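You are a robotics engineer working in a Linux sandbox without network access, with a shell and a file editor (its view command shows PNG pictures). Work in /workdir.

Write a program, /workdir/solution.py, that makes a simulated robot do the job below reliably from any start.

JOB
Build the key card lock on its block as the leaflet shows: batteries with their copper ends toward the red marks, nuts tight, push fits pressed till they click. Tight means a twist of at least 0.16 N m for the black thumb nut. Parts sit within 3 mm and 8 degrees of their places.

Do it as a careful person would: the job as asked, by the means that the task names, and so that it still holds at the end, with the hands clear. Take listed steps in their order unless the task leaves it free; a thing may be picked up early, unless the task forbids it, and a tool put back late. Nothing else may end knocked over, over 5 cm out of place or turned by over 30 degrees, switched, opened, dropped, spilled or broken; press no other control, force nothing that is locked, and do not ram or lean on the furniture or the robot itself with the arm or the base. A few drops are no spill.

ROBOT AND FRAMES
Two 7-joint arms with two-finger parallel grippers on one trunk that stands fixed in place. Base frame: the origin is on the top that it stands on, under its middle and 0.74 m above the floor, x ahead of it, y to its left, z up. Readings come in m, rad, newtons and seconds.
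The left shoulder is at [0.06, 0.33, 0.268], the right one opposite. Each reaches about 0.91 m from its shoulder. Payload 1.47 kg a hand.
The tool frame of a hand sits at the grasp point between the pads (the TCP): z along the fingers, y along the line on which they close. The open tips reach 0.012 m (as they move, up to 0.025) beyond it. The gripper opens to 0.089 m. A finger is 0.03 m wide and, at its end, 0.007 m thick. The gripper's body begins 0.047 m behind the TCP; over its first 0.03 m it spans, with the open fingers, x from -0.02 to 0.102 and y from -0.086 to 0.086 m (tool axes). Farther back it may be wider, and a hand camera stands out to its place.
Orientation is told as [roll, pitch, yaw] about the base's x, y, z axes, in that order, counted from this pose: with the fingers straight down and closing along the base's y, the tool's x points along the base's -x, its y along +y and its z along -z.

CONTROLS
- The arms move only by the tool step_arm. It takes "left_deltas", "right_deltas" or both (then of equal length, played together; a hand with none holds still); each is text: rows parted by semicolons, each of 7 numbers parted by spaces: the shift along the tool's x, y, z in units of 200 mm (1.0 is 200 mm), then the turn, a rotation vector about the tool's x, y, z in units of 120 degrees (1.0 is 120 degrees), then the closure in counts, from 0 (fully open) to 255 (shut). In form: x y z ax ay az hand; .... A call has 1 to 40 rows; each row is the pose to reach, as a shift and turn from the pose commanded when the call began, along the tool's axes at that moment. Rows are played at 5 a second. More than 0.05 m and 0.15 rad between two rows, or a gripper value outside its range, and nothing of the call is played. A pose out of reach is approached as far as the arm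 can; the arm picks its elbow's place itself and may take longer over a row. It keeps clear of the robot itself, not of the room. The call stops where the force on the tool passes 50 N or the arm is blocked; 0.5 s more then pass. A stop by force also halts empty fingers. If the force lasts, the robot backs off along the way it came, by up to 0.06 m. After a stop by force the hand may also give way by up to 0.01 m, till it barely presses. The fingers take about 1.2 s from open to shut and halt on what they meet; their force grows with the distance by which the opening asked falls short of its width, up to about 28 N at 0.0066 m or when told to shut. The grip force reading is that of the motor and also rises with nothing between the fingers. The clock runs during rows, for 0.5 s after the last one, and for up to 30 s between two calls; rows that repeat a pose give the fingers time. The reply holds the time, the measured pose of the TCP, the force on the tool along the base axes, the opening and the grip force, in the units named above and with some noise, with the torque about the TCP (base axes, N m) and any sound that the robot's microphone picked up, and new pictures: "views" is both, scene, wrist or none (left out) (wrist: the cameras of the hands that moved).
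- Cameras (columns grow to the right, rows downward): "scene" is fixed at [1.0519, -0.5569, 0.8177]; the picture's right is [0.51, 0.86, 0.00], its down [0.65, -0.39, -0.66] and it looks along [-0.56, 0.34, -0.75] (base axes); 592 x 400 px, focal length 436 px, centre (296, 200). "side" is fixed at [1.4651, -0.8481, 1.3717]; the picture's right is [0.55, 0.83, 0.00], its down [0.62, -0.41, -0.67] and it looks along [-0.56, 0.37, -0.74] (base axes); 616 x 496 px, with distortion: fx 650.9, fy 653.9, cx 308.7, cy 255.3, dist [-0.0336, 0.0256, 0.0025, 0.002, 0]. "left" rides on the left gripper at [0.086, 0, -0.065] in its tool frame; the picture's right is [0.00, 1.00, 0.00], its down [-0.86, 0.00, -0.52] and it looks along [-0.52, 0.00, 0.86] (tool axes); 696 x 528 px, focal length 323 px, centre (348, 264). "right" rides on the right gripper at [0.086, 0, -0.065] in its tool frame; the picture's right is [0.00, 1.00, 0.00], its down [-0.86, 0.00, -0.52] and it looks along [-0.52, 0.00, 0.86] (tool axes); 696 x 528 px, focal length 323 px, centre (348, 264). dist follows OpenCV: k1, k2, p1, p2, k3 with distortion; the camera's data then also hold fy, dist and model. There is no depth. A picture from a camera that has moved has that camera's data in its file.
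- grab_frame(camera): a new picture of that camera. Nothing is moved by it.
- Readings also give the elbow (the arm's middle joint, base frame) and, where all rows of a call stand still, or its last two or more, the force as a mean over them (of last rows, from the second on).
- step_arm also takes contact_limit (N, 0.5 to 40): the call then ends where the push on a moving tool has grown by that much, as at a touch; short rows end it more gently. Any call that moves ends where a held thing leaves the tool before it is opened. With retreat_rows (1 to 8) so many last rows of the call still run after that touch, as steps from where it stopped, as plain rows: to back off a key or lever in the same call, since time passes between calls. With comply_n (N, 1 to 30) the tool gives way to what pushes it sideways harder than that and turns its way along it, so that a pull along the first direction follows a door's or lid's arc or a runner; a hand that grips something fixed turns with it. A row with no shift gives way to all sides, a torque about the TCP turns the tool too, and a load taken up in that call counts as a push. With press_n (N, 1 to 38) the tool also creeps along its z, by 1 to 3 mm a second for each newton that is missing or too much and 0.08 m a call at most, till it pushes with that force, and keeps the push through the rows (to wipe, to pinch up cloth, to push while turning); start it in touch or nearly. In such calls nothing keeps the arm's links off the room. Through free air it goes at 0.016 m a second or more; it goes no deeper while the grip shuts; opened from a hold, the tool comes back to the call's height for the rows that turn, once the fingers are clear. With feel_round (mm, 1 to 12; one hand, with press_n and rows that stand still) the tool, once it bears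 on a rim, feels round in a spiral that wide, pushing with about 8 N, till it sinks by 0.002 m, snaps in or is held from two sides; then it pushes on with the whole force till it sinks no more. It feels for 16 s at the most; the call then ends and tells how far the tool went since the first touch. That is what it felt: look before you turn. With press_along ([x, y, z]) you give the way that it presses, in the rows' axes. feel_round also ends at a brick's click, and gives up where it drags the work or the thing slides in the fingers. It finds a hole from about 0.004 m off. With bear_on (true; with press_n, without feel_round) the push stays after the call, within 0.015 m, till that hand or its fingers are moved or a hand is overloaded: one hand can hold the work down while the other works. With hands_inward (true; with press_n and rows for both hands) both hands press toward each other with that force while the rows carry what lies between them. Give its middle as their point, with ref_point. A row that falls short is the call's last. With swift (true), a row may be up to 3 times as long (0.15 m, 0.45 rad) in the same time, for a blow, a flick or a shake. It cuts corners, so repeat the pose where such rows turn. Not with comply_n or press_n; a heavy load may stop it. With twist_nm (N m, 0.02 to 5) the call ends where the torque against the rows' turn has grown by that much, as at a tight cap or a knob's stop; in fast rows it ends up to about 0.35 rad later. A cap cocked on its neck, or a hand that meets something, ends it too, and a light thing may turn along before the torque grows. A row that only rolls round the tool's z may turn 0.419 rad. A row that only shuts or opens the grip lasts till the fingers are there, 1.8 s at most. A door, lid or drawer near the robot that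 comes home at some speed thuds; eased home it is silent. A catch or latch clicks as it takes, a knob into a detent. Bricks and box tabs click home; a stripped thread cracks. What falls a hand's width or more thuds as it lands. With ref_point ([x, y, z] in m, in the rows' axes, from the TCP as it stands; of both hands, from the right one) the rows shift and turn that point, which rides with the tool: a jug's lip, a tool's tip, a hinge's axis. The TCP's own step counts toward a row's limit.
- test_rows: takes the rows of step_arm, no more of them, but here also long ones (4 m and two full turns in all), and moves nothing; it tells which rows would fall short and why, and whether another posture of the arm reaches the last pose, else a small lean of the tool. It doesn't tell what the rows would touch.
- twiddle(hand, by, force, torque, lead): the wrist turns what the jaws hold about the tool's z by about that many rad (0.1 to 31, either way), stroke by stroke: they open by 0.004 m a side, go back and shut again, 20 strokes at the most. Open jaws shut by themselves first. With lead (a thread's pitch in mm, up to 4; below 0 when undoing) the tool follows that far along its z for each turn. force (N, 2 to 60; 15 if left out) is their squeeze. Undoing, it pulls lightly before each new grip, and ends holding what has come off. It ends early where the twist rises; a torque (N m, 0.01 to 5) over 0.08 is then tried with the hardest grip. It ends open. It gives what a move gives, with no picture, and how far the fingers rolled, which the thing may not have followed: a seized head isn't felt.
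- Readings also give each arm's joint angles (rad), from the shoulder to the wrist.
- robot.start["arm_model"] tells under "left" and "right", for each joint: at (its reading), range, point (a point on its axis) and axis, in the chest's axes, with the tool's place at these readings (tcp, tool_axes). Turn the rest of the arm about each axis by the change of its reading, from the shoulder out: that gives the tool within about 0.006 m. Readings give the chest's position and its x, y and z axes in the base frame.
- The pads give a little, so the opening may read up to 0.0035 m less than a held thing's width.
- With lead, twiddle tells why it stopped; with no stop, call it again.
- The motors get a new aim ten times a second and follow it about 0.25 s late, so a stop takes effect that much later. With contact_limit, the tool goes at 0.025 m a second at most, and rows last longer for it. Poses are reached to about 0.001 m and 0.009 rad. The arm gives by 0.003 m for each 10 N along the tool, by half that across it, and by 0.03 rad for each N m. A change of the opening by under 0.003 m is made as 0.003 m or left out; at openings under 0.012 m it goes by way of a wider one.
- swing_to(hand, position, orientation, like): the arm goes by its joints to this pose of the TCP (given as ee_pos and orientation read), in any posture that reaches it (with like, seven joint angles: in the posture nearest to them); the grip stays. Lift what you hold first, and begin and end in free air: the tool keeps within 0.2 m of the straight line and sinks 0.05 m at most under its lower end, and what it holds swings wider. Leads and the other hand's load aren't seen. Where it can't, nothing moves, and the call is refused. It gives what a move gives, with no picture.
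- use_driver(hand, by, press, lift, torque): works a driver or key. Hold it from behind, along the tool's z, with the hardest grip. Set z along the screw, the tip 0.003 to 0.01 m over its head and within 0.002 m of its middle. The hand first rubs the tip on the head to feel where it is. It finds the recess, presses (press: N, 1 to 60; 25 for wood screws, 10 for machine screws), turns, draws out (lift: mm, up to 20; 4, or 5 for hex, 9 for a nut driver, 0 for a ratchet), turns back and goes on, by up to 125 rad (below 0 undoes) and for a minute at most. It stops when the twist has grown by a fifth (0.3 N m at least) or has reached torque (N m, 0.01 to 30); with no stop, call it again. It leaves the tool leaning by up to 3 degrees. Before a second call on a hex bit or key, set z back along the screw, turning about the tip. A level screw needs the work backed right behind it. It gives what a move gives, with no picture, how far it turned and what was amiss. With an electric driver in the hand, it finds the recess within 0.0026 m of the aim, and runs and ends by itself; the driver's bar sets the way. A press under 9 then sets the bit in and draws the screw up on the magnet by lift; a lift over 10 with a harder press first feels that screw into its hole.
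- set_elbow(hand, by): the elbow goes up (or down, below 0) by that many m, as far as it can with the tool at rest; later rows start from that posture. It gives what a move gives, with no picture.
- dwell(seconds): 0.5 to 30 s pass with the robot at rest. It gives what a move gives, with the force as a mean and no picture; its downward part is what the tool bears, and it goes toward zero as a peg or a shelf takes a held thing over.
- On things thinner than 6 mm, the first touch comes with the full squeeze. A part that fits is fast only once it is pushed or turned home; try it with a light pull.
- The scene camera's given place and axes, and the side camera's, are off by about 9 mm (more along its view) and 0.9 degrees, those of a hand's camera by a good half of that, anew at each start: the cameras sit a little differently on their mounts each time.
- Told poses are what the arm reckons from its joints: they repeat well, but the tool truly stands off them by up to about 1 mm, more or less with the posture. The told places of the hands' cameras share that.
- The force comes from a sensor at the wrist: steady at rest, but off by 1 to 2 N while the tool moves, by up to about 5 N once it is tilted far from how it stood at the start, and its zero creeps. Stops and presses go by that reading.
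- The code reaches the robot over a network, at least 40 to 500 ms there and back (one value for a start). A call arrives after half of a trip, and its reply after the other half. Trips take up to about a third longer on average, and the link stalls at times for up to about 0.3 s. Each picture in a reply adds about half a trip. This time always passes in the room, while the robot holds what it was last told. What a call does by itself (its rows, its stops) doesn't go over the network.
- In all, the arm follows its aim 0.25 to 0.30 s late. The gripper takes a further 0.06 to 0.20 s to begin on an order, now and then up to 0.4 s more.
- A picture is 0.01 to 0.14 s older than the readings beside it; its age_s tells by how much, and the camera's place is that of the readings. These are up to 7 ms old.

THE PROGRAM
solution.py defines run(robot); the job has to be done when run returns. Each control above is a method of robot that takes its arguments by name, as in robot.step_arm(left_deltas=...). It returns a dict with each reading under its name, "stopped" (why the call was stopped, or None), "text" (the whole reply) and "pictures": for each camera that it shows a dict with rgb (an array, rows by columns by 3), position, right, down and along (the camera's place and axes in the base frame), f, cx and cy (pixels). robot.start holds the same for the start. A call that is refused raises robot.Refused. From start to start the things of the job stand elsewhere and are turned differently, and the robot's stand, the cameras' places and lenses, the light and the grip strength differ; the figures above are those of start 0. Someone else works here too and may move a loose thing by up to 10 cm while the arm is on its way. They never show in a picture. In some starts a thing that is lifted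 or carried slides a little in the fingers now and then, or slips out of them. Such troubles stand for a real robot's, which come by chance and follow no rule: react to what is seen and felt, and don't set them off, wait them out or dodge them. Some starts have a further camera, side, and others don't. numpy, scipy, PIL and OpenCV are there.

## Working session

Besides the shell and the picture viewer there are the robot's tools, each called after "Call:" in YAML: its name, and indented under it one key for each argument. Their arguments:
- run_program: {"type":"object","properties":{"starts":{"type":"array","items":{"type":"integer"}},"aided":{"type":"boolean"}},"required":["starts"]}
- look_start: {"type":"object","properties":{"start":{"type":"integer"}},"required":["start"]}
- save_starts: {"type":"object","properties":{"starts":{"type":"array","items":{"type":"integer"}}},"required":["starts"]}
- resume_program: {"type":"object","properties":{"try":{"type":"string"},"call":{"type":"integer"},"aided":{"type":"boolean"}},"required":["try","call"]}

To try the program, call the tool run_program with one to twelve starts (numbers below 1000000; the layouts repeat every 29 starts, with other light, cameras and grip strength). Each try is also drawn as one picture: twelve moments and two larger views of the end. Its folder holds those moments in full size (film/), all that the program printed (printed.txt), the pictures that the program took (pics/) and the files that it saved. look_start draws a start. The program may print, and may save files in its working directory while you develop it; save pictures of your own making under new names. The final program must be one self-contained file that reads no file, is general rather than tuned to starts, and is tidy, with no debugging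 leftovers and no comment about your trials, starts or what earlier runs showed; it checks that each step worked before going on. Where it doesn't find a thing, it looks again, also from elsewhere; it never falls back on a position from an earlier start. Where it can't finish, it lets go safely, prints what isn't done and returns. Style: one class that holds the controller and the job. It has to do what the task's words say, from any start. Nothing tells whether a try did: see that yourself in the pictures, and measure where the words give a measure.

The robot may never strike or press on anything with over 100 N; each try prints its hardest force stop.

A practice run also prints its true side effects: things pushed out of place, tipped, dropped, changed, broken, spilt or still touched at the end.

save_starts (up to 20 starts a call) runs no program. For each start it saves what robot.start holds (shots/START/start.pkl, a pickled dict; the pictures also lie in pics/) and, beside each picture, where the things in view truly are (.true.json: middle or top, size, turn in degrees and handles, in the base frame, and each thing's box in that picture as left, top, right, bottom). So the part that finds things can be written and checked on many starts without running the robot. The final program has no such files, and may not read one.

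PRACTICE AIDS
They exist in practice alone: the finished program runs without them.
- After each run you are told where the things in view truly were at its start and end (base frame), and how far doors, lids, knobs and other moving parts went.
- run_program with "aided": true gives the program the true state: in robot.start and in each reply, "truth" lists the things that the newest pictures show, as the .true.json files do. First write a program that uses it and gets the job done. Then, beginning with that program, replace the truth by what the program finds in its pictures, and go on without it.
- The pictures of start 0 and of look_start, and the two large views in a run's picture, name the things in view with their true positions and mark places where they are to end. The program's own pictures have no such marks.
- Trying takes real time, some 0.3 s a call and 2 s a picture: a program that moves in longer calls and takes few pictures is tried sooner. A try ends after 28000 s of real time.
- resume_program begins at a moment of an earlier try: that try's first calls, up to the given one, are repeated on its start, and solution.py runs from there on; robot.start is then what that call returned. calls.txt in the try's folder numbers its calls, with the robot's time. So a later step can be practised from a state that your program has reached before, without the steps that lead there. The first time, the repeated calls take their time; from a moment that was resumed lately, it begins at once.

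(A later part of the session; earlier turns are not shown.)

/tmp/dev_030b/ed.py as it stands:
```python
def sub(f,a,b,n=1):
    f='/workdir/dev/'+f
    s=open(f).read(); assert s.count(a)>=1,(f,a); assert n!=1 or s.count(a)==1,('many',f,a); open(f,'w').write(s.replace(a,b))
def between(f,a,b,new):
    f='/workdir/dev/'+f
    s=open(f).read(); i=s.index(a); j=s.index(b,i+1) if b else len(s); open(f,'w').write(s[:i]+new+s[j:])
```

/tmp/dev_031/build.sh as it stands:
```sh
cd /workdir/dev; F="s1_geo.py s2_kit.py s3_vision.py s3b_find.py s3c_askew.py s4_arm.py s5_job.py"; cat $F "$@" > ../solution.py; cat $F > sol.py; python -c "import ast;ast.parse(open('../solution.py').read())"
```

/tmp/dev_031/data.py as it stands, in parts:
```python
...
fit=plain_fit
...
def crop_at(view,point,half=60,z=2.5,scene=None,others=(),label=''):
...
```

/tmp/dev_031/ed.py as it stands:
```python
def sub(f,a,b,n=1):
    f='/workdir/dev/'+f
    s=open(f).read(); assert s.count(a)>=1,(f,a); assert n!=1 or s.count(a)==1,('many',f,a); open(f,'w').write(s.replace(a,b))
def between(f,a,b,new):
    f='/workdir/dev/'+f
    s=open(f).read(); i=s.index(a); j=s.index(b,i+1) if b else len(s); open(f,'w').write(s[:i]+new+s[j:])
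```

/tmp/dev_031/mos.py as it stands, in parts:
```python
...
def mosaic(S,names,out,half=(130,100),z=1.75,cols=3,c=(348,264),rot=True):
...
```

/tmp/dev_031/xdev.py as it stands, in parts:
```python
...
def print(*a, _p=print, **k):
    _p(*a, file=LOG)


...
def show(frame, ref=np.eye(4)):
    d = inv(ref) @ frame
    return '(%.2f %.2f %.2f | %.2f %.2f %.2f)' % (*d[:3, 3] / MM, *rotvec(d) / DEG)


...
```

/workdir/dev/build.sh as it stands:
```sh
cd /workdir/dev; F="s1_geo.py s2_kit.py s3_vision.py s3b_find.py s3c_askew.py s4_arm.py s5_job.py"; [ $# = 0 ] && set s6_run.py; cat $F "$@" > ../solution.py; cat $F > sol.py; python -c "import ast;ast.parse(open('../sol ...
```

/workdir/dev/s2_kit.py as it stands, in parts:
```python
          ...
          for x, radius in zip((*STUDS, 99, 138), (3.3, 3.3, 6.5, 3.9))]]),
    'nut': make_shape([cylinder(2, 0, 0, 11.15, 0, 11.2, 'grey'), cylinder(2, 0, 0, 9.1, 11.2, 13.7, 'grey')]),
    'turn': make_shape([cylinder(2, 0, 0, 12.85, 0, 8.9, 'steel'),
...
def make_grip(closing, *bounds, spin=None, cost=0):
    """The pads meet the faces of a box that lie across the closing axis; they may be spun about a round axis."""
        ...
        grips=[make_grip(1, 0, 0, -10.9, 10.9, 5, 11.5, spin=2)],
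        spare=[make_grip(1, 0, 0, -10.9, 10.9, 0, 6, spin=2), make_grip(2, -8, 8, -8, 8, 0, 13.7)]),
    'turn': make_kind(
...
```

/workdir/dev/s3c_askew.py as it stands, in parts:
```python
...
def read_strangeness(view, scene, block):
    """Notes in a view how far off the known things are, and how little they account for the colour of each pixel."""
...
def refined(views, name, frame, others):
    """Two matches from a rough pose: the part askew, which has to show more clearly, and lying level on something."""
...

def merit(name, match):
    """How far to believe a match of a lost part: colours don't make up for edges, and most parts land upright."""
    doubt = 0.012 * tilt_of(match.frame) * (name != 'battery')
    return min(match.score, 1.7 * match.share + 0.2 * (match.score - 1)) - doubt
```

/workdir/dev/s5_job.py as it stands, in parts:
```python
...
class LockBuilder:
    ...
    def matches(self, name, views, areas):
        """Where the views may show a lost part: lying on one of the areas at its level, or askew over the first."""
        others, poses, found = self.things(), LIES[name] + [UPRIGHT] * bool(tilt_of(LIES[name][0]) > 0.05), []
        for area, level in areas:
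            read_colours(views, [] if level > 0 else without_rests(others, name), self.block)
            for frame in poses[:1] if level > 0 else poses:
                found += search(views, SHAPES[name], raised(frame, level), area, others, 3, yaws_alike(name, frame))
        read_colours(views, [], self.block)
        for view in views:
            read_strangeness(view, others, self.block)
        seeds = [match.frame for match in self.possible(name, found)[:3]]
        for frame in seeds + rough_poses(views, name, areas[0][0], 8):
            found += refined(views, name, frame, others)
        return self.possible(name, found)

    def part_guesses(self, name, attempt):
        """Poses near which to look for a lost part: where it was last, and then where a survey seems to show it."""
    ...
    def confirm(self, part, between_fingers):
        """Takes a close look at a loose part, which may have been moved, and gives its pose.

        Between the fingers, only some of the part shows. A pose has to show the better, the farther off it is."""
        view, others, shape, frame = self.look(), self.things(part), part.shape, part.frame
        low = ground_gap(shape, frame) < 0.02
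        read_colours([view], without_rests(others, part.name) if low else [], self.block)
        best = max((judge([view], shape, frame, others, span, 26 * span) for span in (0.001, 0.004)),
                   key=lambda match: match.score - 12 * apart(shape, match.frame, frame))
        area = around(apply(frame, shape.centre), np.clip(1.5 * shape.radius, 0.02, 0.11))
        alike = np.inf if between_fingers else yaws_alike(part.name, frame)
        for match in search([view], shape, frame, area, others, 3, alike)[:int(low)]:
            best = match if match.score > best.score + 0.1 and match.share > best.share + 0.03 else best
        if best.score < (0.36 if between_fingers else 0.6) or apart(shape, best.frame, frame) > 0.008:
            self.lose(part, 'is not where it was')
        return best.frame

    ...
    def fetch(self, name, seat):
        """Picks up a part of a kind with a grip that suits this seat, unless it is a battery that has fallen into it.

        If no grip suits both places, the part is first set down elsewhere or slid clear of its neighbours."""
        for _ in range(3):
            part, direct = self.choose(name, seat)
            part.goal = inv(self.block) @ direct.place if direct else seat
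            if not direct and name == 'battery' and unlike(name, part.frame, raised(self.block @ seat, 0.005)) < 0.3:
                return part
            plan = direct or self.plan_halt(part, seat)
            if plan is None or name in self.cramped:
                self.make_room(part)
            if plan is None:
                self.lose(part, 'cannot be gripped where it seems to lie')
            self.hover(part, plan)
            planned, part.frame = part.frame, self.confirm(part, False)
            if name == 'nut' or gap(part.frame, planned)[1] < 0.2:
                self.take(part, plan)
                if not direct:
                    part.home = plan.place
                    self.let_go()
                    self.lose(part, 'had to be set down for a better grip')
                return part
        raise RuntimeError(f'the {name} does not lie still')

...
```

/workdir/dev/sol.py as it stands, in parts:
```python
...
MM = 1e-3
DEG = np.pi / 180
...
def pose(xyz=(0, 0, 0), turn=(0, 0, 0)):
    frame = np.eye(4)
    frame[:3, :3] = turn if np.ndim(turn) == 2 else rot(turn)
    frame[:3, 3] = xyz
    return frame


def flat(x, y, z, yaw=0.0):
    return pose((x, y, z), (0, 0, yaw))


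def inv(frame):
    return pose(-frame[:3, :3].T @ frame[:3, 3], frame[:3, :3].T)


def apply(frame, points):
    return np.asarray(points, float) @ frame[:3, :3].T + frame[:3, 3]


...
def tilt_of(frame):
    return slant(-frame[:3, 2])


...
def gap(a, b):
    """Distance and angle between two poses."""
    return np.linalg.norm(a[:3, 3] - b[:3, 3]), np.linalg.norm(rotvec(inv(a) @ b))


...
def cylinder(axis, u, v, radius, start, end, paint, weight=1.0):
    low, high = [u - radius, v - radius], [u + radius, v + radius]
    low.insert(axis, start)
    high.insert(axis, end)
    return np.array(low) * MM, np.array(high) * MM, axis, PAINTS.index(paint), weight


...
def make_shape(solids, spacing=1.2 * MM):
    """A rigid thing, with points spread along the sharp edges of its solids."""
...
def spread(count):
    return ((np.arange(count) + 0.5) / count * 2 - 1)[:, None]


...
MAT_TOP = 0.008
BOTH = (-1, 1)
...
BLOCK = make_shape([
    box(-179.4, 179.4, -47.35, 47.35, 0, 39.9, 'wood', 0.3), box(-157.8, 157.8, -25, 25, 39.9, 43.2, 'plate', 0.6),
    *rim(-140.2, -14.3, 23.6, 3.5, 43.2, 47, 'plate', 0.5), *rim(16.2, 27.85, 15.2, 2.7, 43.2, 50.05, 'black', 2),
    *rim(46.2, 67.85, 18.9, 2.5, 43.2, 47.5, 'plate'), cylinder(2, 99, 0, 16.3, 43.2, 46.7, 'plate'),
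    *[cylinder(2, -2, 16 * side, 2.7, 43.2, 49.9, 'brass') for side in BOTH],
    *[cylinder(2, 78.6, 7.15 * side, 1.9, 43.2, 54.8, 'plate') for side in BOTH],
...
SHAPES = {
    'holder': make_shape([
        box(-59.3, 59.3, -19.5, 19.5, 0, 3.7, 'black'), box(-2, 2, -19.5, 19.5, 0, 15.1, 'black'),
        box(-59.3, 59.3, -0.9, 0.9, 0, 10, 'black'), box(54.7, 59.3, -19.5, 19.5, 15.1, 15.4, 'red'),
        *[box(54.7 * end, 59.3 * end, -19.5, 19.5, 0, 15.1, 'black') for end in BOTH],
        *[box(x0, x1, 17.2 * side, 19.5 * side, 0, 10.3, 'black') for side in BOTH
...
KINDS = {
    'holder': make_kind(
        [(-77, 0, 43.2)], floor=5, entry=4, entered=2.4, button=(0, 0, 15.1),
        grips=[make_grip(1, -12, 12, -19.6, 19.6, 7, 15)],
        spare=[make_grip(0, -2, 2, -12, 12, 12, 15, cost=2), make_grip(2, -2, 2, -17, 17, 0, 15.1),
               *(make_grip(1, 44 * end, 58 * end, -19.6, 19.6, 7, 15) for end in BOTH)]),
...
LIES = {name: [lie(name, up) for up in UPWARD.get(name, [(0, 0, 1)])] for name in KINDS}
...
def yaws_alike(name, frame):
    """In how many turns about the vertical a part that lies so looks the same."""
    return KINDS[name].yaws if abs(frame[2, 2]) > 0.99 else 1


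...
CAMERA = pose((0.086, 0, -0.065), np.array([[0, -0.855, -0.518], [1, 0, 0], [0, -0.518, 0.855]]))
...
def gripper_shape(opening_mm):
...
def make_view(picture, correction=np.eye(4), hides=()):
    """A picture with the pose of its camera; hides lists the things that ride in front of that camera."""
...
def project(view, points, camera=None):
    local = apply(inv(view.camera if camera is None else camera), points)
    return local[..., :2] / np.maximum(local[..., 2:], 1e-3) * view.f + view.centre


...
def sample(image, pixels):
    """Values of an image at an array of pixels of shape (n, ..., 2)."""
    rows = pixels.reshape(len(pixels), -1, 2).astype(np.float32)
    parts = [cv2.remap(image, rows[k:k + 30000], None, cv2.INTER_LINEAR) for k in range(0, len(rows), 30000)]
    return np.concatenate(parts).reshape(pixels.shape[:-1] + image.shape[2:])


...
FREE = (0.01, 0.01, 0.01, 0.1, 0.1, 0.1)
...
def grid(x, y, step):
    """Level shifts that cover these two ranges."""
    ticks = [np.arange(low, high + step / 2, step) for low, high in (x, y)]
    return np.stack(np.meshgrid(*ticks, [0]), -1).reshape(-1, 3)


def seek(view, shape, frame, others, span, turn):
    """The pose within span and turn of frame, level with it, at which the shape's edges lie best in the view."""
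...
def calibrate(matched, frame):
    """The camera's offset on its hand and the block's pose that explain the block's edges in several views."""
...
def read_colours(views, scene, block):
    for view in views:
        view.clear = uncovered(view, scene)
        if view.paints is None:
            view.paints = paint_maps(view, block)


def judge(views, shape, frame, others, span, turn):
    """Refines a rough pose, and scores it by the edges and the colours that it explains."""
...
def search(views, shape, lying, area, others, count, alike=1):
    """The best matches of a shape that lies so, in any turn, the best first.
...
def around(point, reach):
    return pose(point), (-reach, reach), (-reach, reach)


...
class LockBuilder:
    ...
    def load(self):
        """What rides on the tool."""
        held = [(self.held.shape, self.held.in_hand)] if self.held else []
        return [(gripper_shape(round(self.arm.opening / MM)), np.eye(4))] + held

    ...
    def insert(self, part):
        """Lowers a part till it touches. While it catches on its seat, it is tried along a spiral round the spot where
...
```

```bash
cd /workdir && cat > dev/ua.py <<'EOF'
# calibrated views of an unaided run
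exec(open('/workdir/dev/data.py').read())
def pics(run,n0=0,n1=9999,cams=('right','left')):
    for f in sorted(glob.glob(f'/workdir/runs/{run}/pics/*.json'), key=lambda f:int(f.split('/')[-1].split('_')[0])):
        n,cam=f.split('/')[-1][:-5].split('_'); n=int(n)
        if n0<=n<=n1 and cam in cams:
            d=json.load(open(f)); d['rgb']=cv2.imread(f[:-5]+'.png')[:,:,::-1]; d['n']=n; d['cam']=cam; yield d
def uview(d,corr=np.eye(4),w=89):
    v=make_view(d,corr); v.hides=[(gripper_shape(w),v.told@inv(CAMERA))]; v.n=d['n']; return v
def ucal(run,block,n0=14,n1=34,others=(),cams=('right','left')):
    views=[uview(d) for d in pics(run,n0,n1,cams)]
    for span, windows in ((0.015, (6, 4, 2.5, 1.5, 1)), (0.002, (2.5, 1.5, 1))):
        fits=[fit([v],BLOCK,seek(v,BLOCK,block,others,span,3*span),others,FREE,windows=windows) for v in views]
        corr,block=calibrate([f.matched[0] for f in fits if f.share>0.35],block)
        for v in views: v.camera=v.told@corr
    return corr,block
def built(block,upto):
    out=[]
    for nm,k in KINDS.items():
        if nm==upto: break
        out+=[SimpleNamespace(name=nm,shape=SHAPES[nm],kind=k,frame=block@s,seat=s) for s in k.seats]
    return out
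EOF
cat > /tmp/n1.py <<'EOF'
exec(open('/workdir/dev/ua.py').read())
out={}
for run,b in (('032_start201',(0.586,-0.146,5)),('032_start207',(0.559,-0.105,7)),('032_start223',(0.486,-0.204,96))):
    corr,block=ucal(run,flat(b[0],b[1],MAT_TOP,b[2]*DEG)); print(run,show(corr),show(block)); out[run]={'right':corr,'block':block}
corr,block=ucal('032_start223',out['032_start223']['block'],503,515,[(p.shape,p.frame) for p in built(block,'nut')]); print(show(corr),show(block)); out['032_start223']['left']=corr
pickle.dump(out,open('/workdir/dev/ucal.pkl','wb'))
for run in ('032_start207','032_start223'):
    print(run,[(d['n'],d['cam'][0],round(d['position'][2]*100)) for d in pics(run,270,1100)])
EOF
python3 /tmp/n1.py | sed "s/[(' ]//g; s/),/ /g"
```

```text
032_start2011.793.724.37|-0.070.030.47)586.73-146.238.00|0.000.004.99)
032_start207-2.651.80-3.25|-0.070.010.36)559.35-104.648.00|0.000.006.64)
032_start223-0.49-6.56-0.76|-0.060.170.45)486.37-203.878.00|0.000.0095.74)
2.494.913.02|0.16-0.290.17)485.43-204.838.00|0.000.0095.52)
032_start207[273,r,22 277,r,18 281,r,15 287,r,21 296,r,23 301,r,13 304,r,10 310,r,21 318,r,18 322,r,14 325,r,10 332,r,31 336,r,30 340,r,31 344,r,31 348,r,31 352,r,31 357,r,31 361,r,18 365,r,18 369,r,18 374,r,14 377,r,10 384,r,20 406,r,21 410,r,19 413,r,14 428,r,31 432,r,31 436,r,31 440,r,31 444,r,31 448,r,31 452,r,30 456,r,18 460,r,18 465,r,18 469,r,12 472,r,8 492,r,31 496,r,31 500,r,31 504,r,31 508,r,31 512,r,30 516,r,18 521,r,18 525,r,18 529,r,19 532,r,14 546,r,31 551,r,31 555,r,31 559,r,31 563,r,31 567,r,31 571,r,30 575,r,18 579,r,18 583,r,18 588,r,12 595,r,31 599,r,30 603,r,31 607,r,31 611,r,31 615,r,31 620,r,18 624,r,18 628,r,18 632,r,12 639,r,31 643,r,30 647,r,31 652,r,31 656,r,31 660,r,31 664,r,31 668,r,24 672,r,18 676,r,18 680,r,12 684,r,8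 698,r,31 702,r,30 706,r,31 710,r,31 714,r,31 718,r,31 722,r,24 726,r,18 731,r,18 735,r,19 738,r,14 752,r,31 756,r,31 760,r,31 764,r,31 768,r,31 773,r,31 777,r,30 781,r,18 785,r,18 789,r,18 793,r,12 796,r,8 811,r,31 815,r,30 819,r,31 823,r,31 827,r,31 831,r,31 835,r,24 839,r,18 843,r,18 847,r,12 850,r,8 865,r,31 869,r,30 873,r,31 877,r,31 881,r,31 885,r,31 889,r,31 893,r,18 897,r,18 901,r,18 905,r,12)]
032_start223[272,r,10 278,r,16 286,r,18 290,r,16 293,r,13 300,r,19 315,r,21 320,r,14 323,r,10 329,r,21 337,r,18 341,r,14 344,r,10 355,r,31 359,r,31 363,r,31 367,r,31 371,r,31 376,r,31 380,r,31 384,r,18 388,r,18 392,r,18 397,r,14 400,r,10 407,r,20 435,r,21 440,r,12 443,r,8 458,r,31 463,r,31 467,r,31 471,r,31 475,r,31 479,r,31 483,r,31 487,r,18 491,r,18 496,r,18 503,l,19 507,l,19 511,l,19 515,l,19 519,l,11 523,l,7 542,l,31 546,l,31 550,l,31 555,l,31 559,l,30 566,r,31 570,r,18 574,r,18 578,r,18 586,l,12 593,l,31 597,l,31 601,l,31 605,l,31 609,l,31 613,l,30 620,r,31 625,r,18 629,r,18 633,r,18 645,r,31 649,r,31 654,r,31 658,r,31 662,r,31 666,r,31 670,r,18 674,r,18 678,r,18 685,l,11 688,l,7 708,l,31 712,l,31 716,l,31 720,l,31 724,l,30 728,l,30 736,r,31 740,r,18 744,r,18 748,r,18 755,l,12 758,l,8 773,l,31 777,l,31 781,l,31 785,l,31 789,l,30 796,r,31 800,r,18 804,r,18 808,r,18 812,r,14 816,r,10 822,r,20 871,r,31 875,r,31 879,r,31 883,r,31 888,r,31 892,r,31 896,r,31 900,r,26 904,r,23 908,r,23 912,r,31 916,r,31 920,r,31 924,r,31 928,r,31 932,r,31 936,r,26 940,r,23 945,r,25 949,r,23 957,r,31 961,r,31 965,r,31 969,r,31 973,r,31 977,r,31 981,r,26 985,r,23 989,r,25 1002,r,31 1006,r,31 1010,r,31 1014,r,31 1018,r,31 1022,r,31 1026,r,31 1030,r,24 1034,r,18 1038,r,20 1043,r,23)]
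```

```bash
cd /workdir && cat > /tmp/n2.py <<'EOF'
exec(open('/workdir/dev/ua.py').read())
C=pickle.load(open('/workdir/dev/ucal.pkl','rb'))
T={'032_start201':[(422,431)],'032_start207':[(361,369),(456,465),(516,525),(575,583),(620,628),(668,676),(722,731),(781,789),(835,843),(893,901)],'032_start223':[(384,392),(487,496),(570,578),(625,633),(670,678),(740,748),(800,808)]}
cases=[];ims=[]
for run,ts in T.items():
    for a,b in ts:
        views=[uview(d,C[run][d['cam']]) for d in pics(run,a,b)]
        # the look point: intersection of the look rays
        A=np.zeros((3,3));B=np.zeros(3)
        for v in views:
            r=v.told[:3,:3]@(0,-0.196,0.981); P=np.eye(3)-np.outer(r,r)/(r@r); A+=P; B+=P@v.told[:3,3]
        p=np.linalg.solve(A,B); p[2]=MAT_TOP
        read_colours(views,[],C[run]['block']); ms=[]
        for f in LIES['nut'][:2]: ms+=search(views,SHAPES['nut'],f,around(p,0.11),[],4,yaws_alike('nut',f))
        m=max(ms,key=lambda m:m.score); c=apply(m.frame,SHAPES['nut'].centre)
        print(run,a,show(m.frame),'%.2f'%m.score,flush=True); cases.append((run,a,b,m.frame))
        for v in views:
            im=crop_at(v,c,28,3,label=f'{len(cases)-1}:{v.n}'); ims.append(np.uint8(255*(im/255.)**0.6))
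pickle.dump(cases,open('/workdir/dev/nutcases.pkl','wb')); mosaic(ims,9)
EOF
python3 /tmp/n2.py
```

```text
032_start201 422 (656.76 -226.02 8.00 | 0.00 0.00 10.83) 1.40
032_start207 361 (669.69 -293.14 8.00 | 0.00 0.00 0.00) 1.62
032_start207 456 (523.52 -254.33 19.14 | 127.02 -0.58 127.02) 1.48
032_start207 516 (527.56 -255.89 8.00 | 0.00 0.00 15.00) 1.47
032_start207 575 (534.30 -246.48 19.14 | 34.76 -85.05 34.76) 1.47
032_start207 620 (534.29 -246.45 19.14 | 34.61 -85.09 34.61) 1.48
032_start207 668 (534.13 -246.60 19.14 | 35.14 -84.93 35.14) 1.47
032_start207 722 (529.04 -256.71 8.00 | 0.00 0.00 19.16) 1.49
032_start207 781 (536.82 -252.37 19.14 | 0.65 -90.00 0.65) 1.57
032_start207 835 (530.52 -255.28 8.00 | 0.00 0.00 15.00) 1.53
032_start207 893 (533.08 -245.61 19.14 | 34.71 -85.06 34.71) 1.49
032_start223 384 (641.55 -210.44 19.14 | 120.27 -13.94 120.27) 1.41
032_start223 487 (455.30 46.54 8.00 | 0.00 0.00 15.00) 1.33
032_start223 570 (458.36 40.13 19.14 | -29.89 -86.35 -29.89) 1.33
032_start223 625 (448.81 46.20 19.14 | 103.28 -38.89 103.28) 1.42
032_start223 670 (437.45 52.65 8.00 | 0.00 0.00 -0.00) 1.30
032_start223 740 (447.63 48.84 19.14 | 100.39 -42.28 100.39) 1.52
032_start223 800 (457.47 44.64 8.00 | 0.00 0.00 19.17) 1.56
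```

View /tmp/m.png

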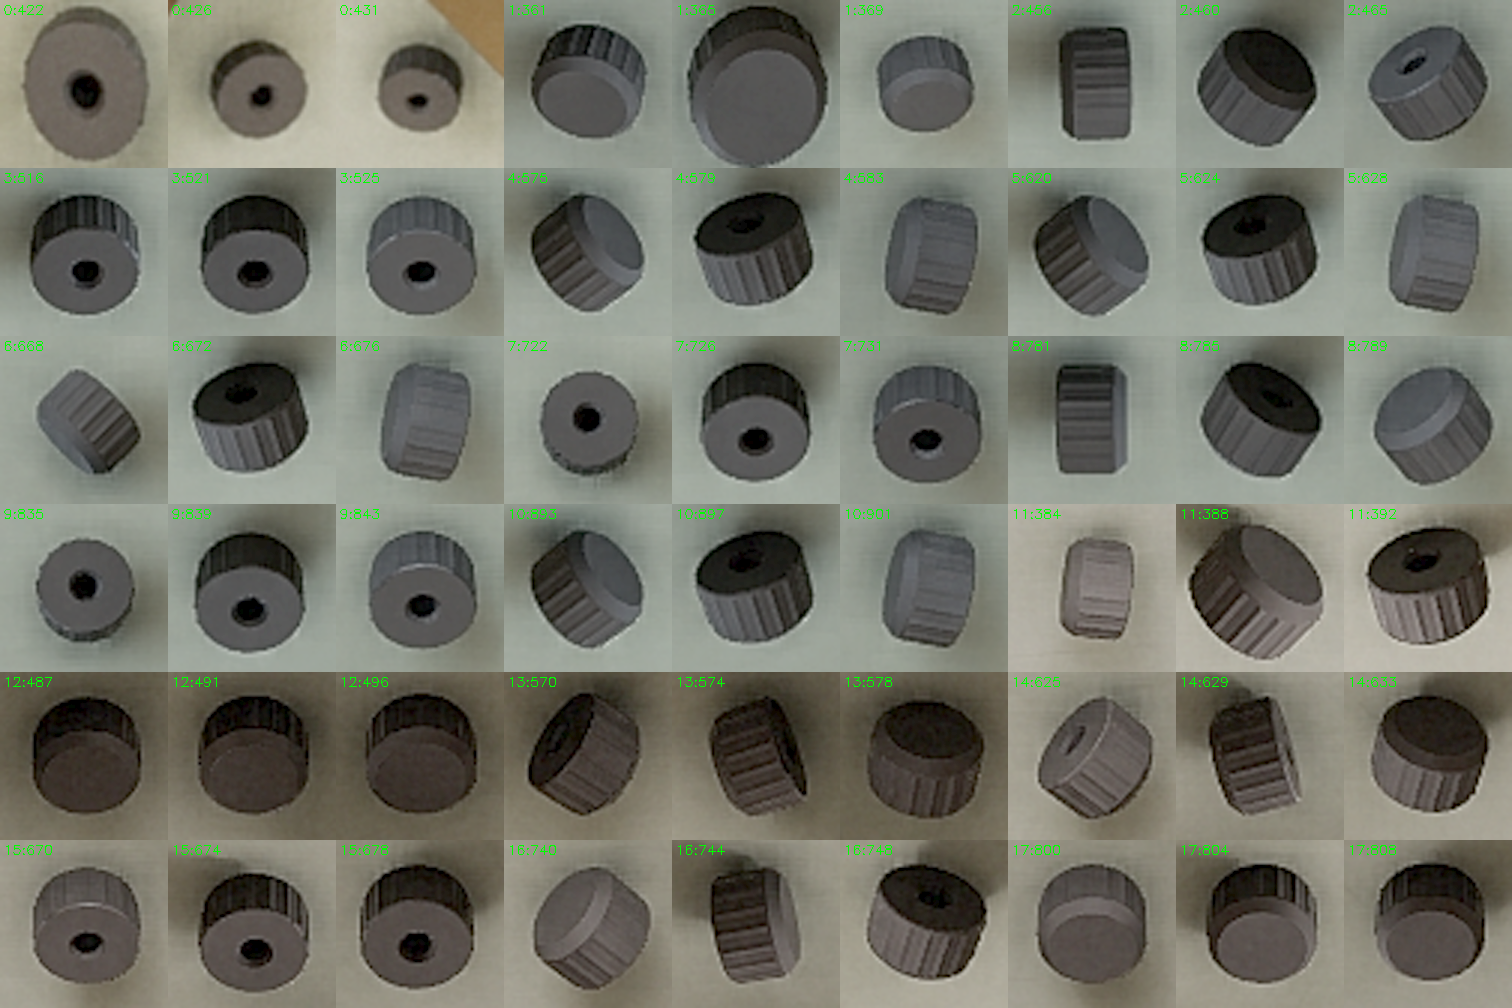

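```bash
cd /workdir && cat > /tmp/n3.py <<'EOF'
exec(open('/workdir/dev/ua.py').read())
C=pickle.load(open('/workdir/dev/ucal.pkl','rb')); run='032_start223'; ims=[]
for n in (586,593,796,816,822,871,900,904,908,940,945,1034,1038,1043):
    for d in pics(run,n,n):
        im=cv2.resize(np.ascontiguousarray(d['rgb']),(348,264),interpolation=cv2.INTER_AREA); im=np.uint8(255*(im/255.)**0.7); cv2.putText(im,str(n),(2,12),0,0.45,(255,255,0),1); ims.append(im)
mosaic(ims,4)
EOF
python3 /tmp/n3.py; sed -n 745,803p runs/032_start223/calls.txt | awk '{printf "%s:%s:%s ", $1,$2,substr($4,1,2)}'
```

```text
745:1515.0:sw 746:1516.3:st 747:1516.6:gr 748:1525.5:st 749:1529.0:sw 750:1530.2:st 751:1530.5:gr 752:1532.1:st 753:1534.8:st 754:1535.1:gr 755:1537.6:st 756:1539.2:st 757:1541.0:st 758:1542.5:sw 759:1543.8:st 760:1544.0:gr 761:1545.9:st 762:1547.1:st 763:1550.1:st 764:1552.3:st 765:1586.1:tw 766:1588.1:st 767:1589.7:st 768:1592.6:tw 769:1594.7:st 770:1596.5:st 771:1599.4:tw 772:1601.4:st 773:1603.0:st 774:1606.0:tw 775:1608.2:st 776:1610.0:st 777:1612.9:tw 778:1615.0:st 779:1616.6:st 780:1619.5:tw 781:1621.5:st 782:1623.4:st 783:1626.3:tw 784:1628.3:st 785:1629.9:st 786:1632.9:tw 787:1634.9:st 788:1636.7:st 789:1639.7:tw 790:1641.7:st 791:1643.5:st 792:1646.4:tw 793:1648.5:st 794:1650.1:st 795:1653.0:tw 796:1655.0:st 797:1656.9:st 798:1659.8:tw 799:1661.8:st 800:1663.5:st 801:1666.4:st 802:1668.0:st 803:1669.6:st 
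```

View /tmp/m.png

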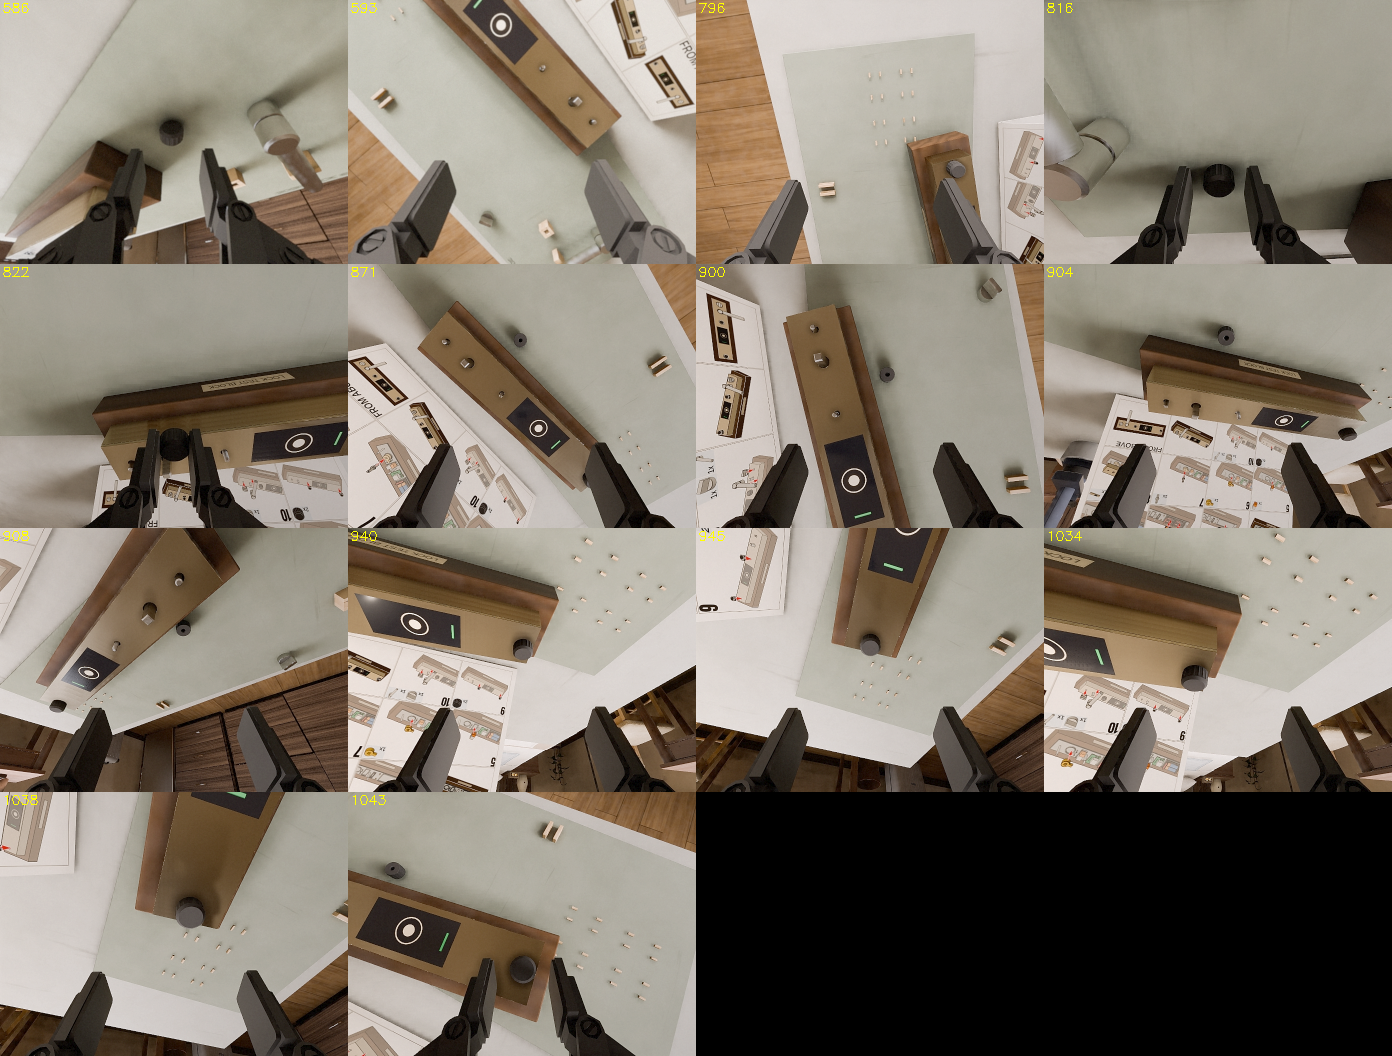

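```bash
cd /workdir/dev && cat > /tmp/e1.py <<'EOF'
import sys; sys.path.insert(0,'/workdir/dev')
from ed import *
sub('s3c_askew.py', "def merit(name, match):", '''def wrong_way_round(views, frame):
    """How clearly (0 to 1) a nut's ends are mixed up in this pose: its bottom has a dark hole, and its top has none."""
    angle, doubt = np.pi * spread(12), 0.0
    circle = np.hstack([np.cos(angle), np.sin(angle), 0 * angle])
    for view, end in product(views, BOTH):
        face = frame @ pose((1 + end) * SHAPES['nut'].centre)
        eye = apply(inv(face), view.camera[:3, 3])
        ring, spots = 6 * MM * circle, MM * (circle + grid((-1, 1), (-1, 1), 1)[:, None])
        light, dark = (sample(view.rgb, project(view, apply(face, points))).mean(-1) for points in (ring, spots))
        shown = sample(view.depth, project(view, apply(face, ring))).min() > np.linalg.norm(eye) - 0.006
        facing = max(0.0, end * eye[2] / np.linalg.norm(eye) - 0.25)
        doubt += end * shown * facing * (0.72 * np.median(light) - dark.mean(1).min())
    return doubt


def merit(name, match):''')
EOF
python3 /tmp/e1.py; sh build.sh; cat > /tmp/n4.py <<'EOF'
exec(open('/workdir/dev/ua.py').read())
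C=pickle.load(open('/workdir/dev/ucal.pkl','rb')); cases=pickle.load(open('/workdir/dev/nutcases.pkl','rb'))
# index of the view that shows the hole best (None: upright)
HOLE=[0,None,2,0,1,1,1,0,1,0,1,2,None,0,0,0,2,None]
S=SHAPES['nut']; FL=pose(S.centre,(np.pi,0,0))@pose(-S.centre)
S2=make_shape([cylinder(2,0,0,11.15,0,11.4,'grey'),cylinder(2,0,0,10.2,11.4,12.7,'grey'),cylinder(2,0,0,9.1,12.7,13.9,'grey')])
for k,(run,a,b,f) in enumerate(cases):
    views=[uview(d,C[run][d['cam']]) for d in pics(run,a,b)]
    read_colours(views,[],C[run]['block'])
    for v in views: read_strangeness(v,[],C[run]['block'])
    if HOLE[k] is not None and apply(inv(f),views[HOLE[k]].camera[:3,3])[2]>0: f=f@FL
    o=[]
    for sh in (S,S2):
        m=[judge(views,sh,g,[],MM,0.1) for g in (f,f@FL)]
        o.append('right %.2f/%.2f %+.1f | wrong %.2f/%.2f %+.1f'%tuple(x for q in m for x in (q.share,q.score,wrong_way_round(views,q.frame))))
    print(k,'t%.0f'%(tilt_of(f)/DEG),'   ||   '.join(o))
EOF
python3 /tmp/n4.py
```

```text
0 t180 right 0.92/1.43 -74.8 | wrong 0.94/1.40 +74.6   ||   right 0.92/1.43 -74.8 | wrong 0.90/1.36 +75.1
1 t0 right 0.88/1.62 -18.2 | wrong 0.94/1.65 +18.5   ||   right 0.95/1.68 -18.2 | wrong 0.93/1.66 +18.4
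2 t90 right 0.85/1.48 -6.5 | wrong 0.76/1.46 +0.4   ||   right 0.82/1.45 -6.4 | wrong 0.74/1.44 +0.3
3 t180 right 0.92/1.63 -50.2 | wrong 0.81/1.46 +50.2   ||   right 0.92/1.62 -50.2 | wrong 0.95/1.61 +50.3
4 t90 right 0.80/1.47 -2.6 | wrong 0.69/1.30 +2.5   ||   right 0.83/1.50 -2.6 | wrong 0.70/1.33 +2.6
5 t90 right 0.81/1.48 -2.4 | wrong 0.69/1.30 +2.4   ||   right 0.83/1.51 -2.4 | wrong 0.69/1.32 +2.5
6 t90 right 0.82/1.47 -1.8 | wrong 0.66/1.21 +1.3   ||   right 0.86/1.51 -1.8 | wrong 0.67/1.23 +1.3
7 t180 right 0.91/1.60 -54.7 | wrong 0.83/1.51 +54.6   ||   right 0.91/1.62 -54.7 | wrong 0.94/1.61 +54.5
8 t90 right 0.85/1.57 -3.2 | wrong 0.73/1.37 +3.3   ||   right 0.83/1.54 -3.2 | wrong 0.72/1.35 +3.2
9 t180 right 0.92/1.63 -54.6 | wrong 0.85/1.54 +55.2   ||   right 0.92/1.64 -54.6 | wrong 0.94/1.63 +55.2
10 t90 right 0.82/1.49 -2.7 | wrong 0.69/1.28 +2.8   ||   right 0.83/1.52 -2.7 | wrong 0.69/1.28 +2.7
11 t90 right 0.81/1.41 -5.2 | wrong 0.70/1.21 +4.3   ||   right 0.80/1.41 -5.2 | wrong 0.70/1.21 +4.9
12 t0 right 0.84/1.33 -6.8 | wrong 0.93/1.39 +6.9   ||   right 0.95/1.44 -7.4 | wrong 0.92/1.38 +6.9
13 t90 right 0.82/1.33 -0.6 | wrong 0.66/1.19 +0.1   ||   right 0.79/1.29 -0.6 | wrong 0.72/1.24 +0.0
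14 t90 right 0.83/1.41 -2.7 | wrong 0.77/1.42 -0.8   ||   right 0.79/1.37 -2.5 | wrong 0.76/1.43 -0.9
15 t180 right 0.92/1.70 -42.9 | wrong 0.64/1.30 +43.1   ||   right 0.92/1.71 -43.2 | wrong 0.92/1.60 +43.3
16 t90 right 0.83/1.52 -3.7 | wrong 0.70/1.29 +3.7   ||   right 0.83/1.53 -3.7 | wrong 0.71/1.31 +3.7
17 t0 right 0.85/1.56 -14.9 | wrong 0.91/1.63 +14.8   ||   right 0.95/1.66 -14.9 | wrong 0.90/1.62 +14.8
```

```bash
cd /workdir/dev && cat > /tmp/n5.py <<'EOF'
exec(open('/tmp/n4.py').read().split('for k,(run')[0])
angle=np.pi*spread(12); circle = np.hstack([np.cos(angle), np.sin(angle), 0 * angle])
for k,(run,a,b,f) in enumerate(cases):
    views=[uview(d,C[run][d['cam']]) for d in pics(run,a,b)]
    read_colours(views,[],C[run]['block'])
    if HOLE[k] is not None and apply(inv(f),views[HOLE[k]].camera[:3,3])[2]>0: f=f@FL
    o=[]
    for g in (f,f@FL):
      frame=judge(views,S2,g,[],MM,0.1).frame
      for view,end in product(views,BOTH):
        face = frame @ pose((1 + end) * S2.centre)
        eye = apply(inv(face), view.camera[:3, 3])
        ring, spots = 6 * MM * circle, MM * (0.7*circle + grid((-1.5, 1.5), (-1.5, 1.5), 1)[:, None])
        light, dark = (sample(view.rgb, project(view, apply(face, points))).mean(-1) for points in (ring, spots))
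        facing = end * eye[2] / np.linalg.norm(eye)
        if facing>0.2: o.append('%s f%.2f %.0f/%.0f'%('hole' if (end<0)==(g is f) else 'blank',facing,dark.mean(1).min(),np.median(light)))
      o.append('||')
    print(k,'t%.0f'%(tilt_of(f)/DEG),'  '.join(o))
EOF
python3 /tmp/n5.py
```

```text
0 t180 hole f0.97 1/57  hole f0.91 1/54  hole f0.76 1/56  ||  hole f0.97 0/57  hole f0.91 1/55  hole f0.76 1/57  ||
1 t0 blank f0.75 39/40  blank f0.92 40/41  blank f0.68 45/45  ||  blank f0.75 39/40  blank f0.92 41/41  blank f0.68 45/45  ||
2 t90 blank f0.47 3/4  hole f0.51 3/38  ||  blank f0.51 3/4  hole f0.47 19/33  ||
3 t180 hole f0.80 0/41  hole f0.79 0/40  hole f0.79 0/47  ||  hole f0.80 0/41  hole f0.79 0/40  hole f0.79 0/47  ||
4 t90 blank f0.40 35/35  hole f0.54 0/6  ||  blank f0.41 36/35  hole f0.53 0/6  ||
5 t90 blank f0.37 35/36  hole f0.57 0/6  ||  blank f0.37 35/36  hole f0.56 0/6  ||
6 t90 hole f0.56 0/8  ||  hole f0.56 0/6  ||
7 t180 hole f0.97 0/44  hole f0.80 0/46  hole f0.79 0/36  ||  hole f0.97 0/44  hole f0.80 0/46  hole f0.79 1/36  ||
8 t90 hole f0.48 0/4  blank f0.50 39/40  ||  hole f0.45 1/2  blank f0.53 40/41  ||
9 t180 hole f0.97 0/42  hole f0.80 0/43  hole f0.79 1/42  ||  hole f0.97 0/42  hole f0.80 0/44  hole f0.79 1/42  ||
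10 t90 blank f0.39 33/33  hole f0.55 0/6  ||  blank f0.42 34/33  hole f0.54 0/5  ||
11 t90 blank f0.45 31/31  hole f0.60 0/14  ||  blank f0.45 31/31  hole f0.59 1/13  ||
12 t0 blank f0.77 16/18  blank f0.77 19/19  blank f0.78 17/18  ||  blank f0.77 17/18  blank f0.77 18/19  blank f0.78 17/19  ||
13 t90 hole f0.38 1/3  hole f0.21 0/5  blank f0.59 4/5  ||  hole f0.35 2/3  hole f0.24 2/12  blank f0.60 4/6  ||
14 t90 hole f0.41 15/41  blank f0.59 6/7  ||  hole f0.38 33/33  blank f0.60 7/7  ||
15 t180 hole f0.75 1/41  hole f0.77 0/40  hole f0.79 0/37  ||  hole f0.75 1/41  hole f0.77 0/40  hole f0.79 0/37  ||
16 t90 blank f0.43 41/41  hole f0.57 0/7  ||  blank f0.45 42/42  hole f0.57 0/6  ||
17 t0 blank f0.77 34/37  blank f0.78 39/41  blank f0.77 35/35  ||  blank f0.77 34/36  blank f0.78 39/41  blank f0.77 35/35  ||
```

```bash
cd /workdir/dev && cat > /tmp/e1.py <<'EOF'
import sys; sys.path.insert(0,'/workdir/dev')
from ed import *
between('s3c_askew.py', "def wrong_way_round(", "def merit(name, match):", '''def wrong_way_round(views, frame):
    """How likely a nut's ends are mixed up in this pose: its bottom has a dark hole, and its top has none."""
    angle, doubt = np.pi * spread(12), 0.0
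    circle = np.hstack([np.cos(angle), np.sin(angle), 0 * angle])
    ring, spots = 6.5 * MM * circle, MM * (0.7 * circle + grid((-3, 3), (-3, 3), 1)[:, None])
    for view, end in product(views, BOTH):
        face = frame @ pose((1 + end) * SHAPES['nut'].centre)
        eye = apply(inv(face), view.camera[:3, 3])
        pixels = [project(view, apply(face, points)) for points in (ring, spots)]
        light, dark = (np.sqrt(sample(view.rgb, some).mean(-1)) for some in pixels)
        shown = sample(view.depth, pixels[0]).min() > np.linalg.norm(eye) - 0.006
        facing = max(0.0, end * eye[2] / np.linalg.norm(eye) - 0.25)
        doubt += end * shown * facing * (0.75 * np.median(light) - dark.mean(1).min())
    return 0.5 + 0.5 * np.tanh(3 * doubt)


''')
sub('s2_kit.py', """    'nut': make_shape([cylinder(2, 0, 0, 11.15, 0, 11.2, 'grey'), cylinder(2, 0, 0, 9.1, 11.2, 13.7, 'grey')]),""",
"""    'nut': make_shape([cylinder(2, 0, 0, 11.15, 0, 11.4, 'grey'), cylinder(2, 0, 0, 10.2, 11.4, 12.7, 'grey'),
                       cylinder(2, 0, 0, 9.1, 12.7, 13.9, 'grey')]),""")
sub('s2_kit.py', "make_grip(2, -8, 8, -8, 8, 0, 13.7)", "make_grip(2, -8, 8, -8, 8, 0, 13.9)")
sub('s5_job.py', """            found += refined(views, name, frame, others)
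""", """            found += refined(views, name, frame, others)
        for match in found if name == 'nut' else []:
            match.score -= 0.4 * wrong_way_round(views, match.frame)
""")
sub('s5_job.py', "alike = np.inf if between_fingers else yaws_alike(part.name, frame)", "alike = np.inf if between_fingers or part.name == 'nut' else yaws_alike(part.name, frame)")
sub('s5_job.py', "if name == 'nut' or gap(part.frame, planned)[1] < 0.2:", "if gap(part.frame, planned)[1] < 0.2:")
EOF
python3 /tmp/e1.py; sh build.sh; sed -i 's/for sh in (S,S2):/for sh in (S,):/; s/%+.1f/%.2f/g' /tmp/n4.py; python3 /tmp/n4.py; cd ..; grep -h -A2 "PLAN nut" runs/025_*/dev.txt runs/031_*/dev.txt | grep "confirm" | awk '{print $NF}' | tr '\n' ' '; cat dev/t_confirm.py
```

```text
0 t180 right 0.92/1.42 0.00 | wrong 0.90/1.36 1.00
1 t0 right 0.95/1.68 0.00 | wrong 0.93/1.64 1.00
2 t90 right 0.82/1.45 0.01 | wrong 0.73/1.43 0.98
3 t180 right 0.92/1.62 0.00 | wrong 0.95/1.61 1.00
4 t90 right 0.83/1.50 0.02 | wrong 0.70/1.33 0.98
5 t90 right 0.83/1.51 0.01 | wrong 0.69/1.32 0.98
6 t90 right 0.86/1.51 0.02 | wrong 0.67/1.23 0.97
7 t180 right 0.91/1.61 0.00 | wrong 0.94/1.61 1.00
8 t90 right 0.83/1.54 0.02 | wrong 0.72/1.35 0.96
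9 t180 right 0.92/1.64 0.00 | wrong 0.94/1.63 1.00
10 t90 right 0.83/1.52 0.01 | wrong 0.69/1.28 0.99
11 t90 right 0.80/1.41 0.00 | wrong 0.71/1.22 1.00
12 t0 right 0.95/1.44 0.00 | wrong 0.91/1.37 1.00
13 t90 right 0.79/1.29 0.20 | wrong 0.71/1.24 0.80
14 t90 right 0.79/1.37 0.13 | wrong 0.76/1.43 0.72
15 t180 right 0.92/1.70 0.00 | wrong 0.92/1.60 1.00
16 t90 right 0.83/1.53 0.01 | wrong 0.71/1.31 0.99
17 t0 right 0.95/1.66 0.00 | wrong 0.89/1.61 1.00
3.00) 3.00) -3.01) -3.01) -0.00) 0.00) 2.99) 3.00) -3.01) -0.00) -0.00) 2.99) 6.00) -3.00) -0.00) -3.00) 0.00) 3.00) 0.00) 3.00) -1.49) 0.00) 1.48) -0.01) 0.00) -2.98) -2.98) -2.98) 1.49) 0.00) -1.49) -1.49) 1.49) -1.49) 1.49) -1.49) exec(open('/workdir/dev/data.py').read())
class T(LockBuilder):
    def __init__(s): s.last_seen={}
    def look(s): return s.v
res={}; errs={}
for d in sorted(sum((glob.glob(f'/workdir/runs/{a}') for a in sys.argv[1:]),[])):
    run,n=d.split('/')[-1].split('_start'); R=records(d,'views'); prev=None
    for r in R:
        was,prev=prev,r
        if r['who']!='confirm': continue
        s=T(); s.parts=load_parts(r); s.block=r['block']; s.rests=[(RESTS[a],f) for a,f in r['rests']]; s.v=vw(run,n,r)
        p=min((p for p in s.parts if p.seat is None),key=lambda p:np.linalg.norm((apply(p.frame,p.kind.grips[0].centre)-r['tool'][:3,3])[:2]))
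        off=min([np.linalg.norm(t['centre']-apply(p.frame,p.shape.centre)) for t in things_of(r['truth']) if TRUE_NAMES.get(t['name'])==p.name]+[1])/MM
        low=was['who']=='confirm' and was['tool'][2,3]>r['tool'][2,3]+0.02 and r['call']-was['call']<4
        f0=p.frame
        try:
            f=s.confirm(p,low); m=apart(p.shape,f,f0)/MM; ok=m<3 or not low
            e=min([np.linalg.norm((t['centre']-apply(f,p.shape.centre))[:2]) for t in things_of(r['truth']) if TRUE_NAMES.get(t['name'])==p.name]+[1])/MM
            errs.setdefault((p.name,low),[]).append(m if low else e)
        except RuntimeError: ok,m=False,-1
        res[low,ok,off<4]=res.get((low,ok,off<4),0)+1
        if off>4 or not ok: print(run,n,r['call'],low,p.name,'off %.1f moved %.1f'%(off,m),'accepted' if ok else 'lost')
print(res)
for k,v in sorted(errs.items()): print(k,len(v),'med %.1f max %.1f'%(np.median(v),max(x for x in v if x<500)))
```

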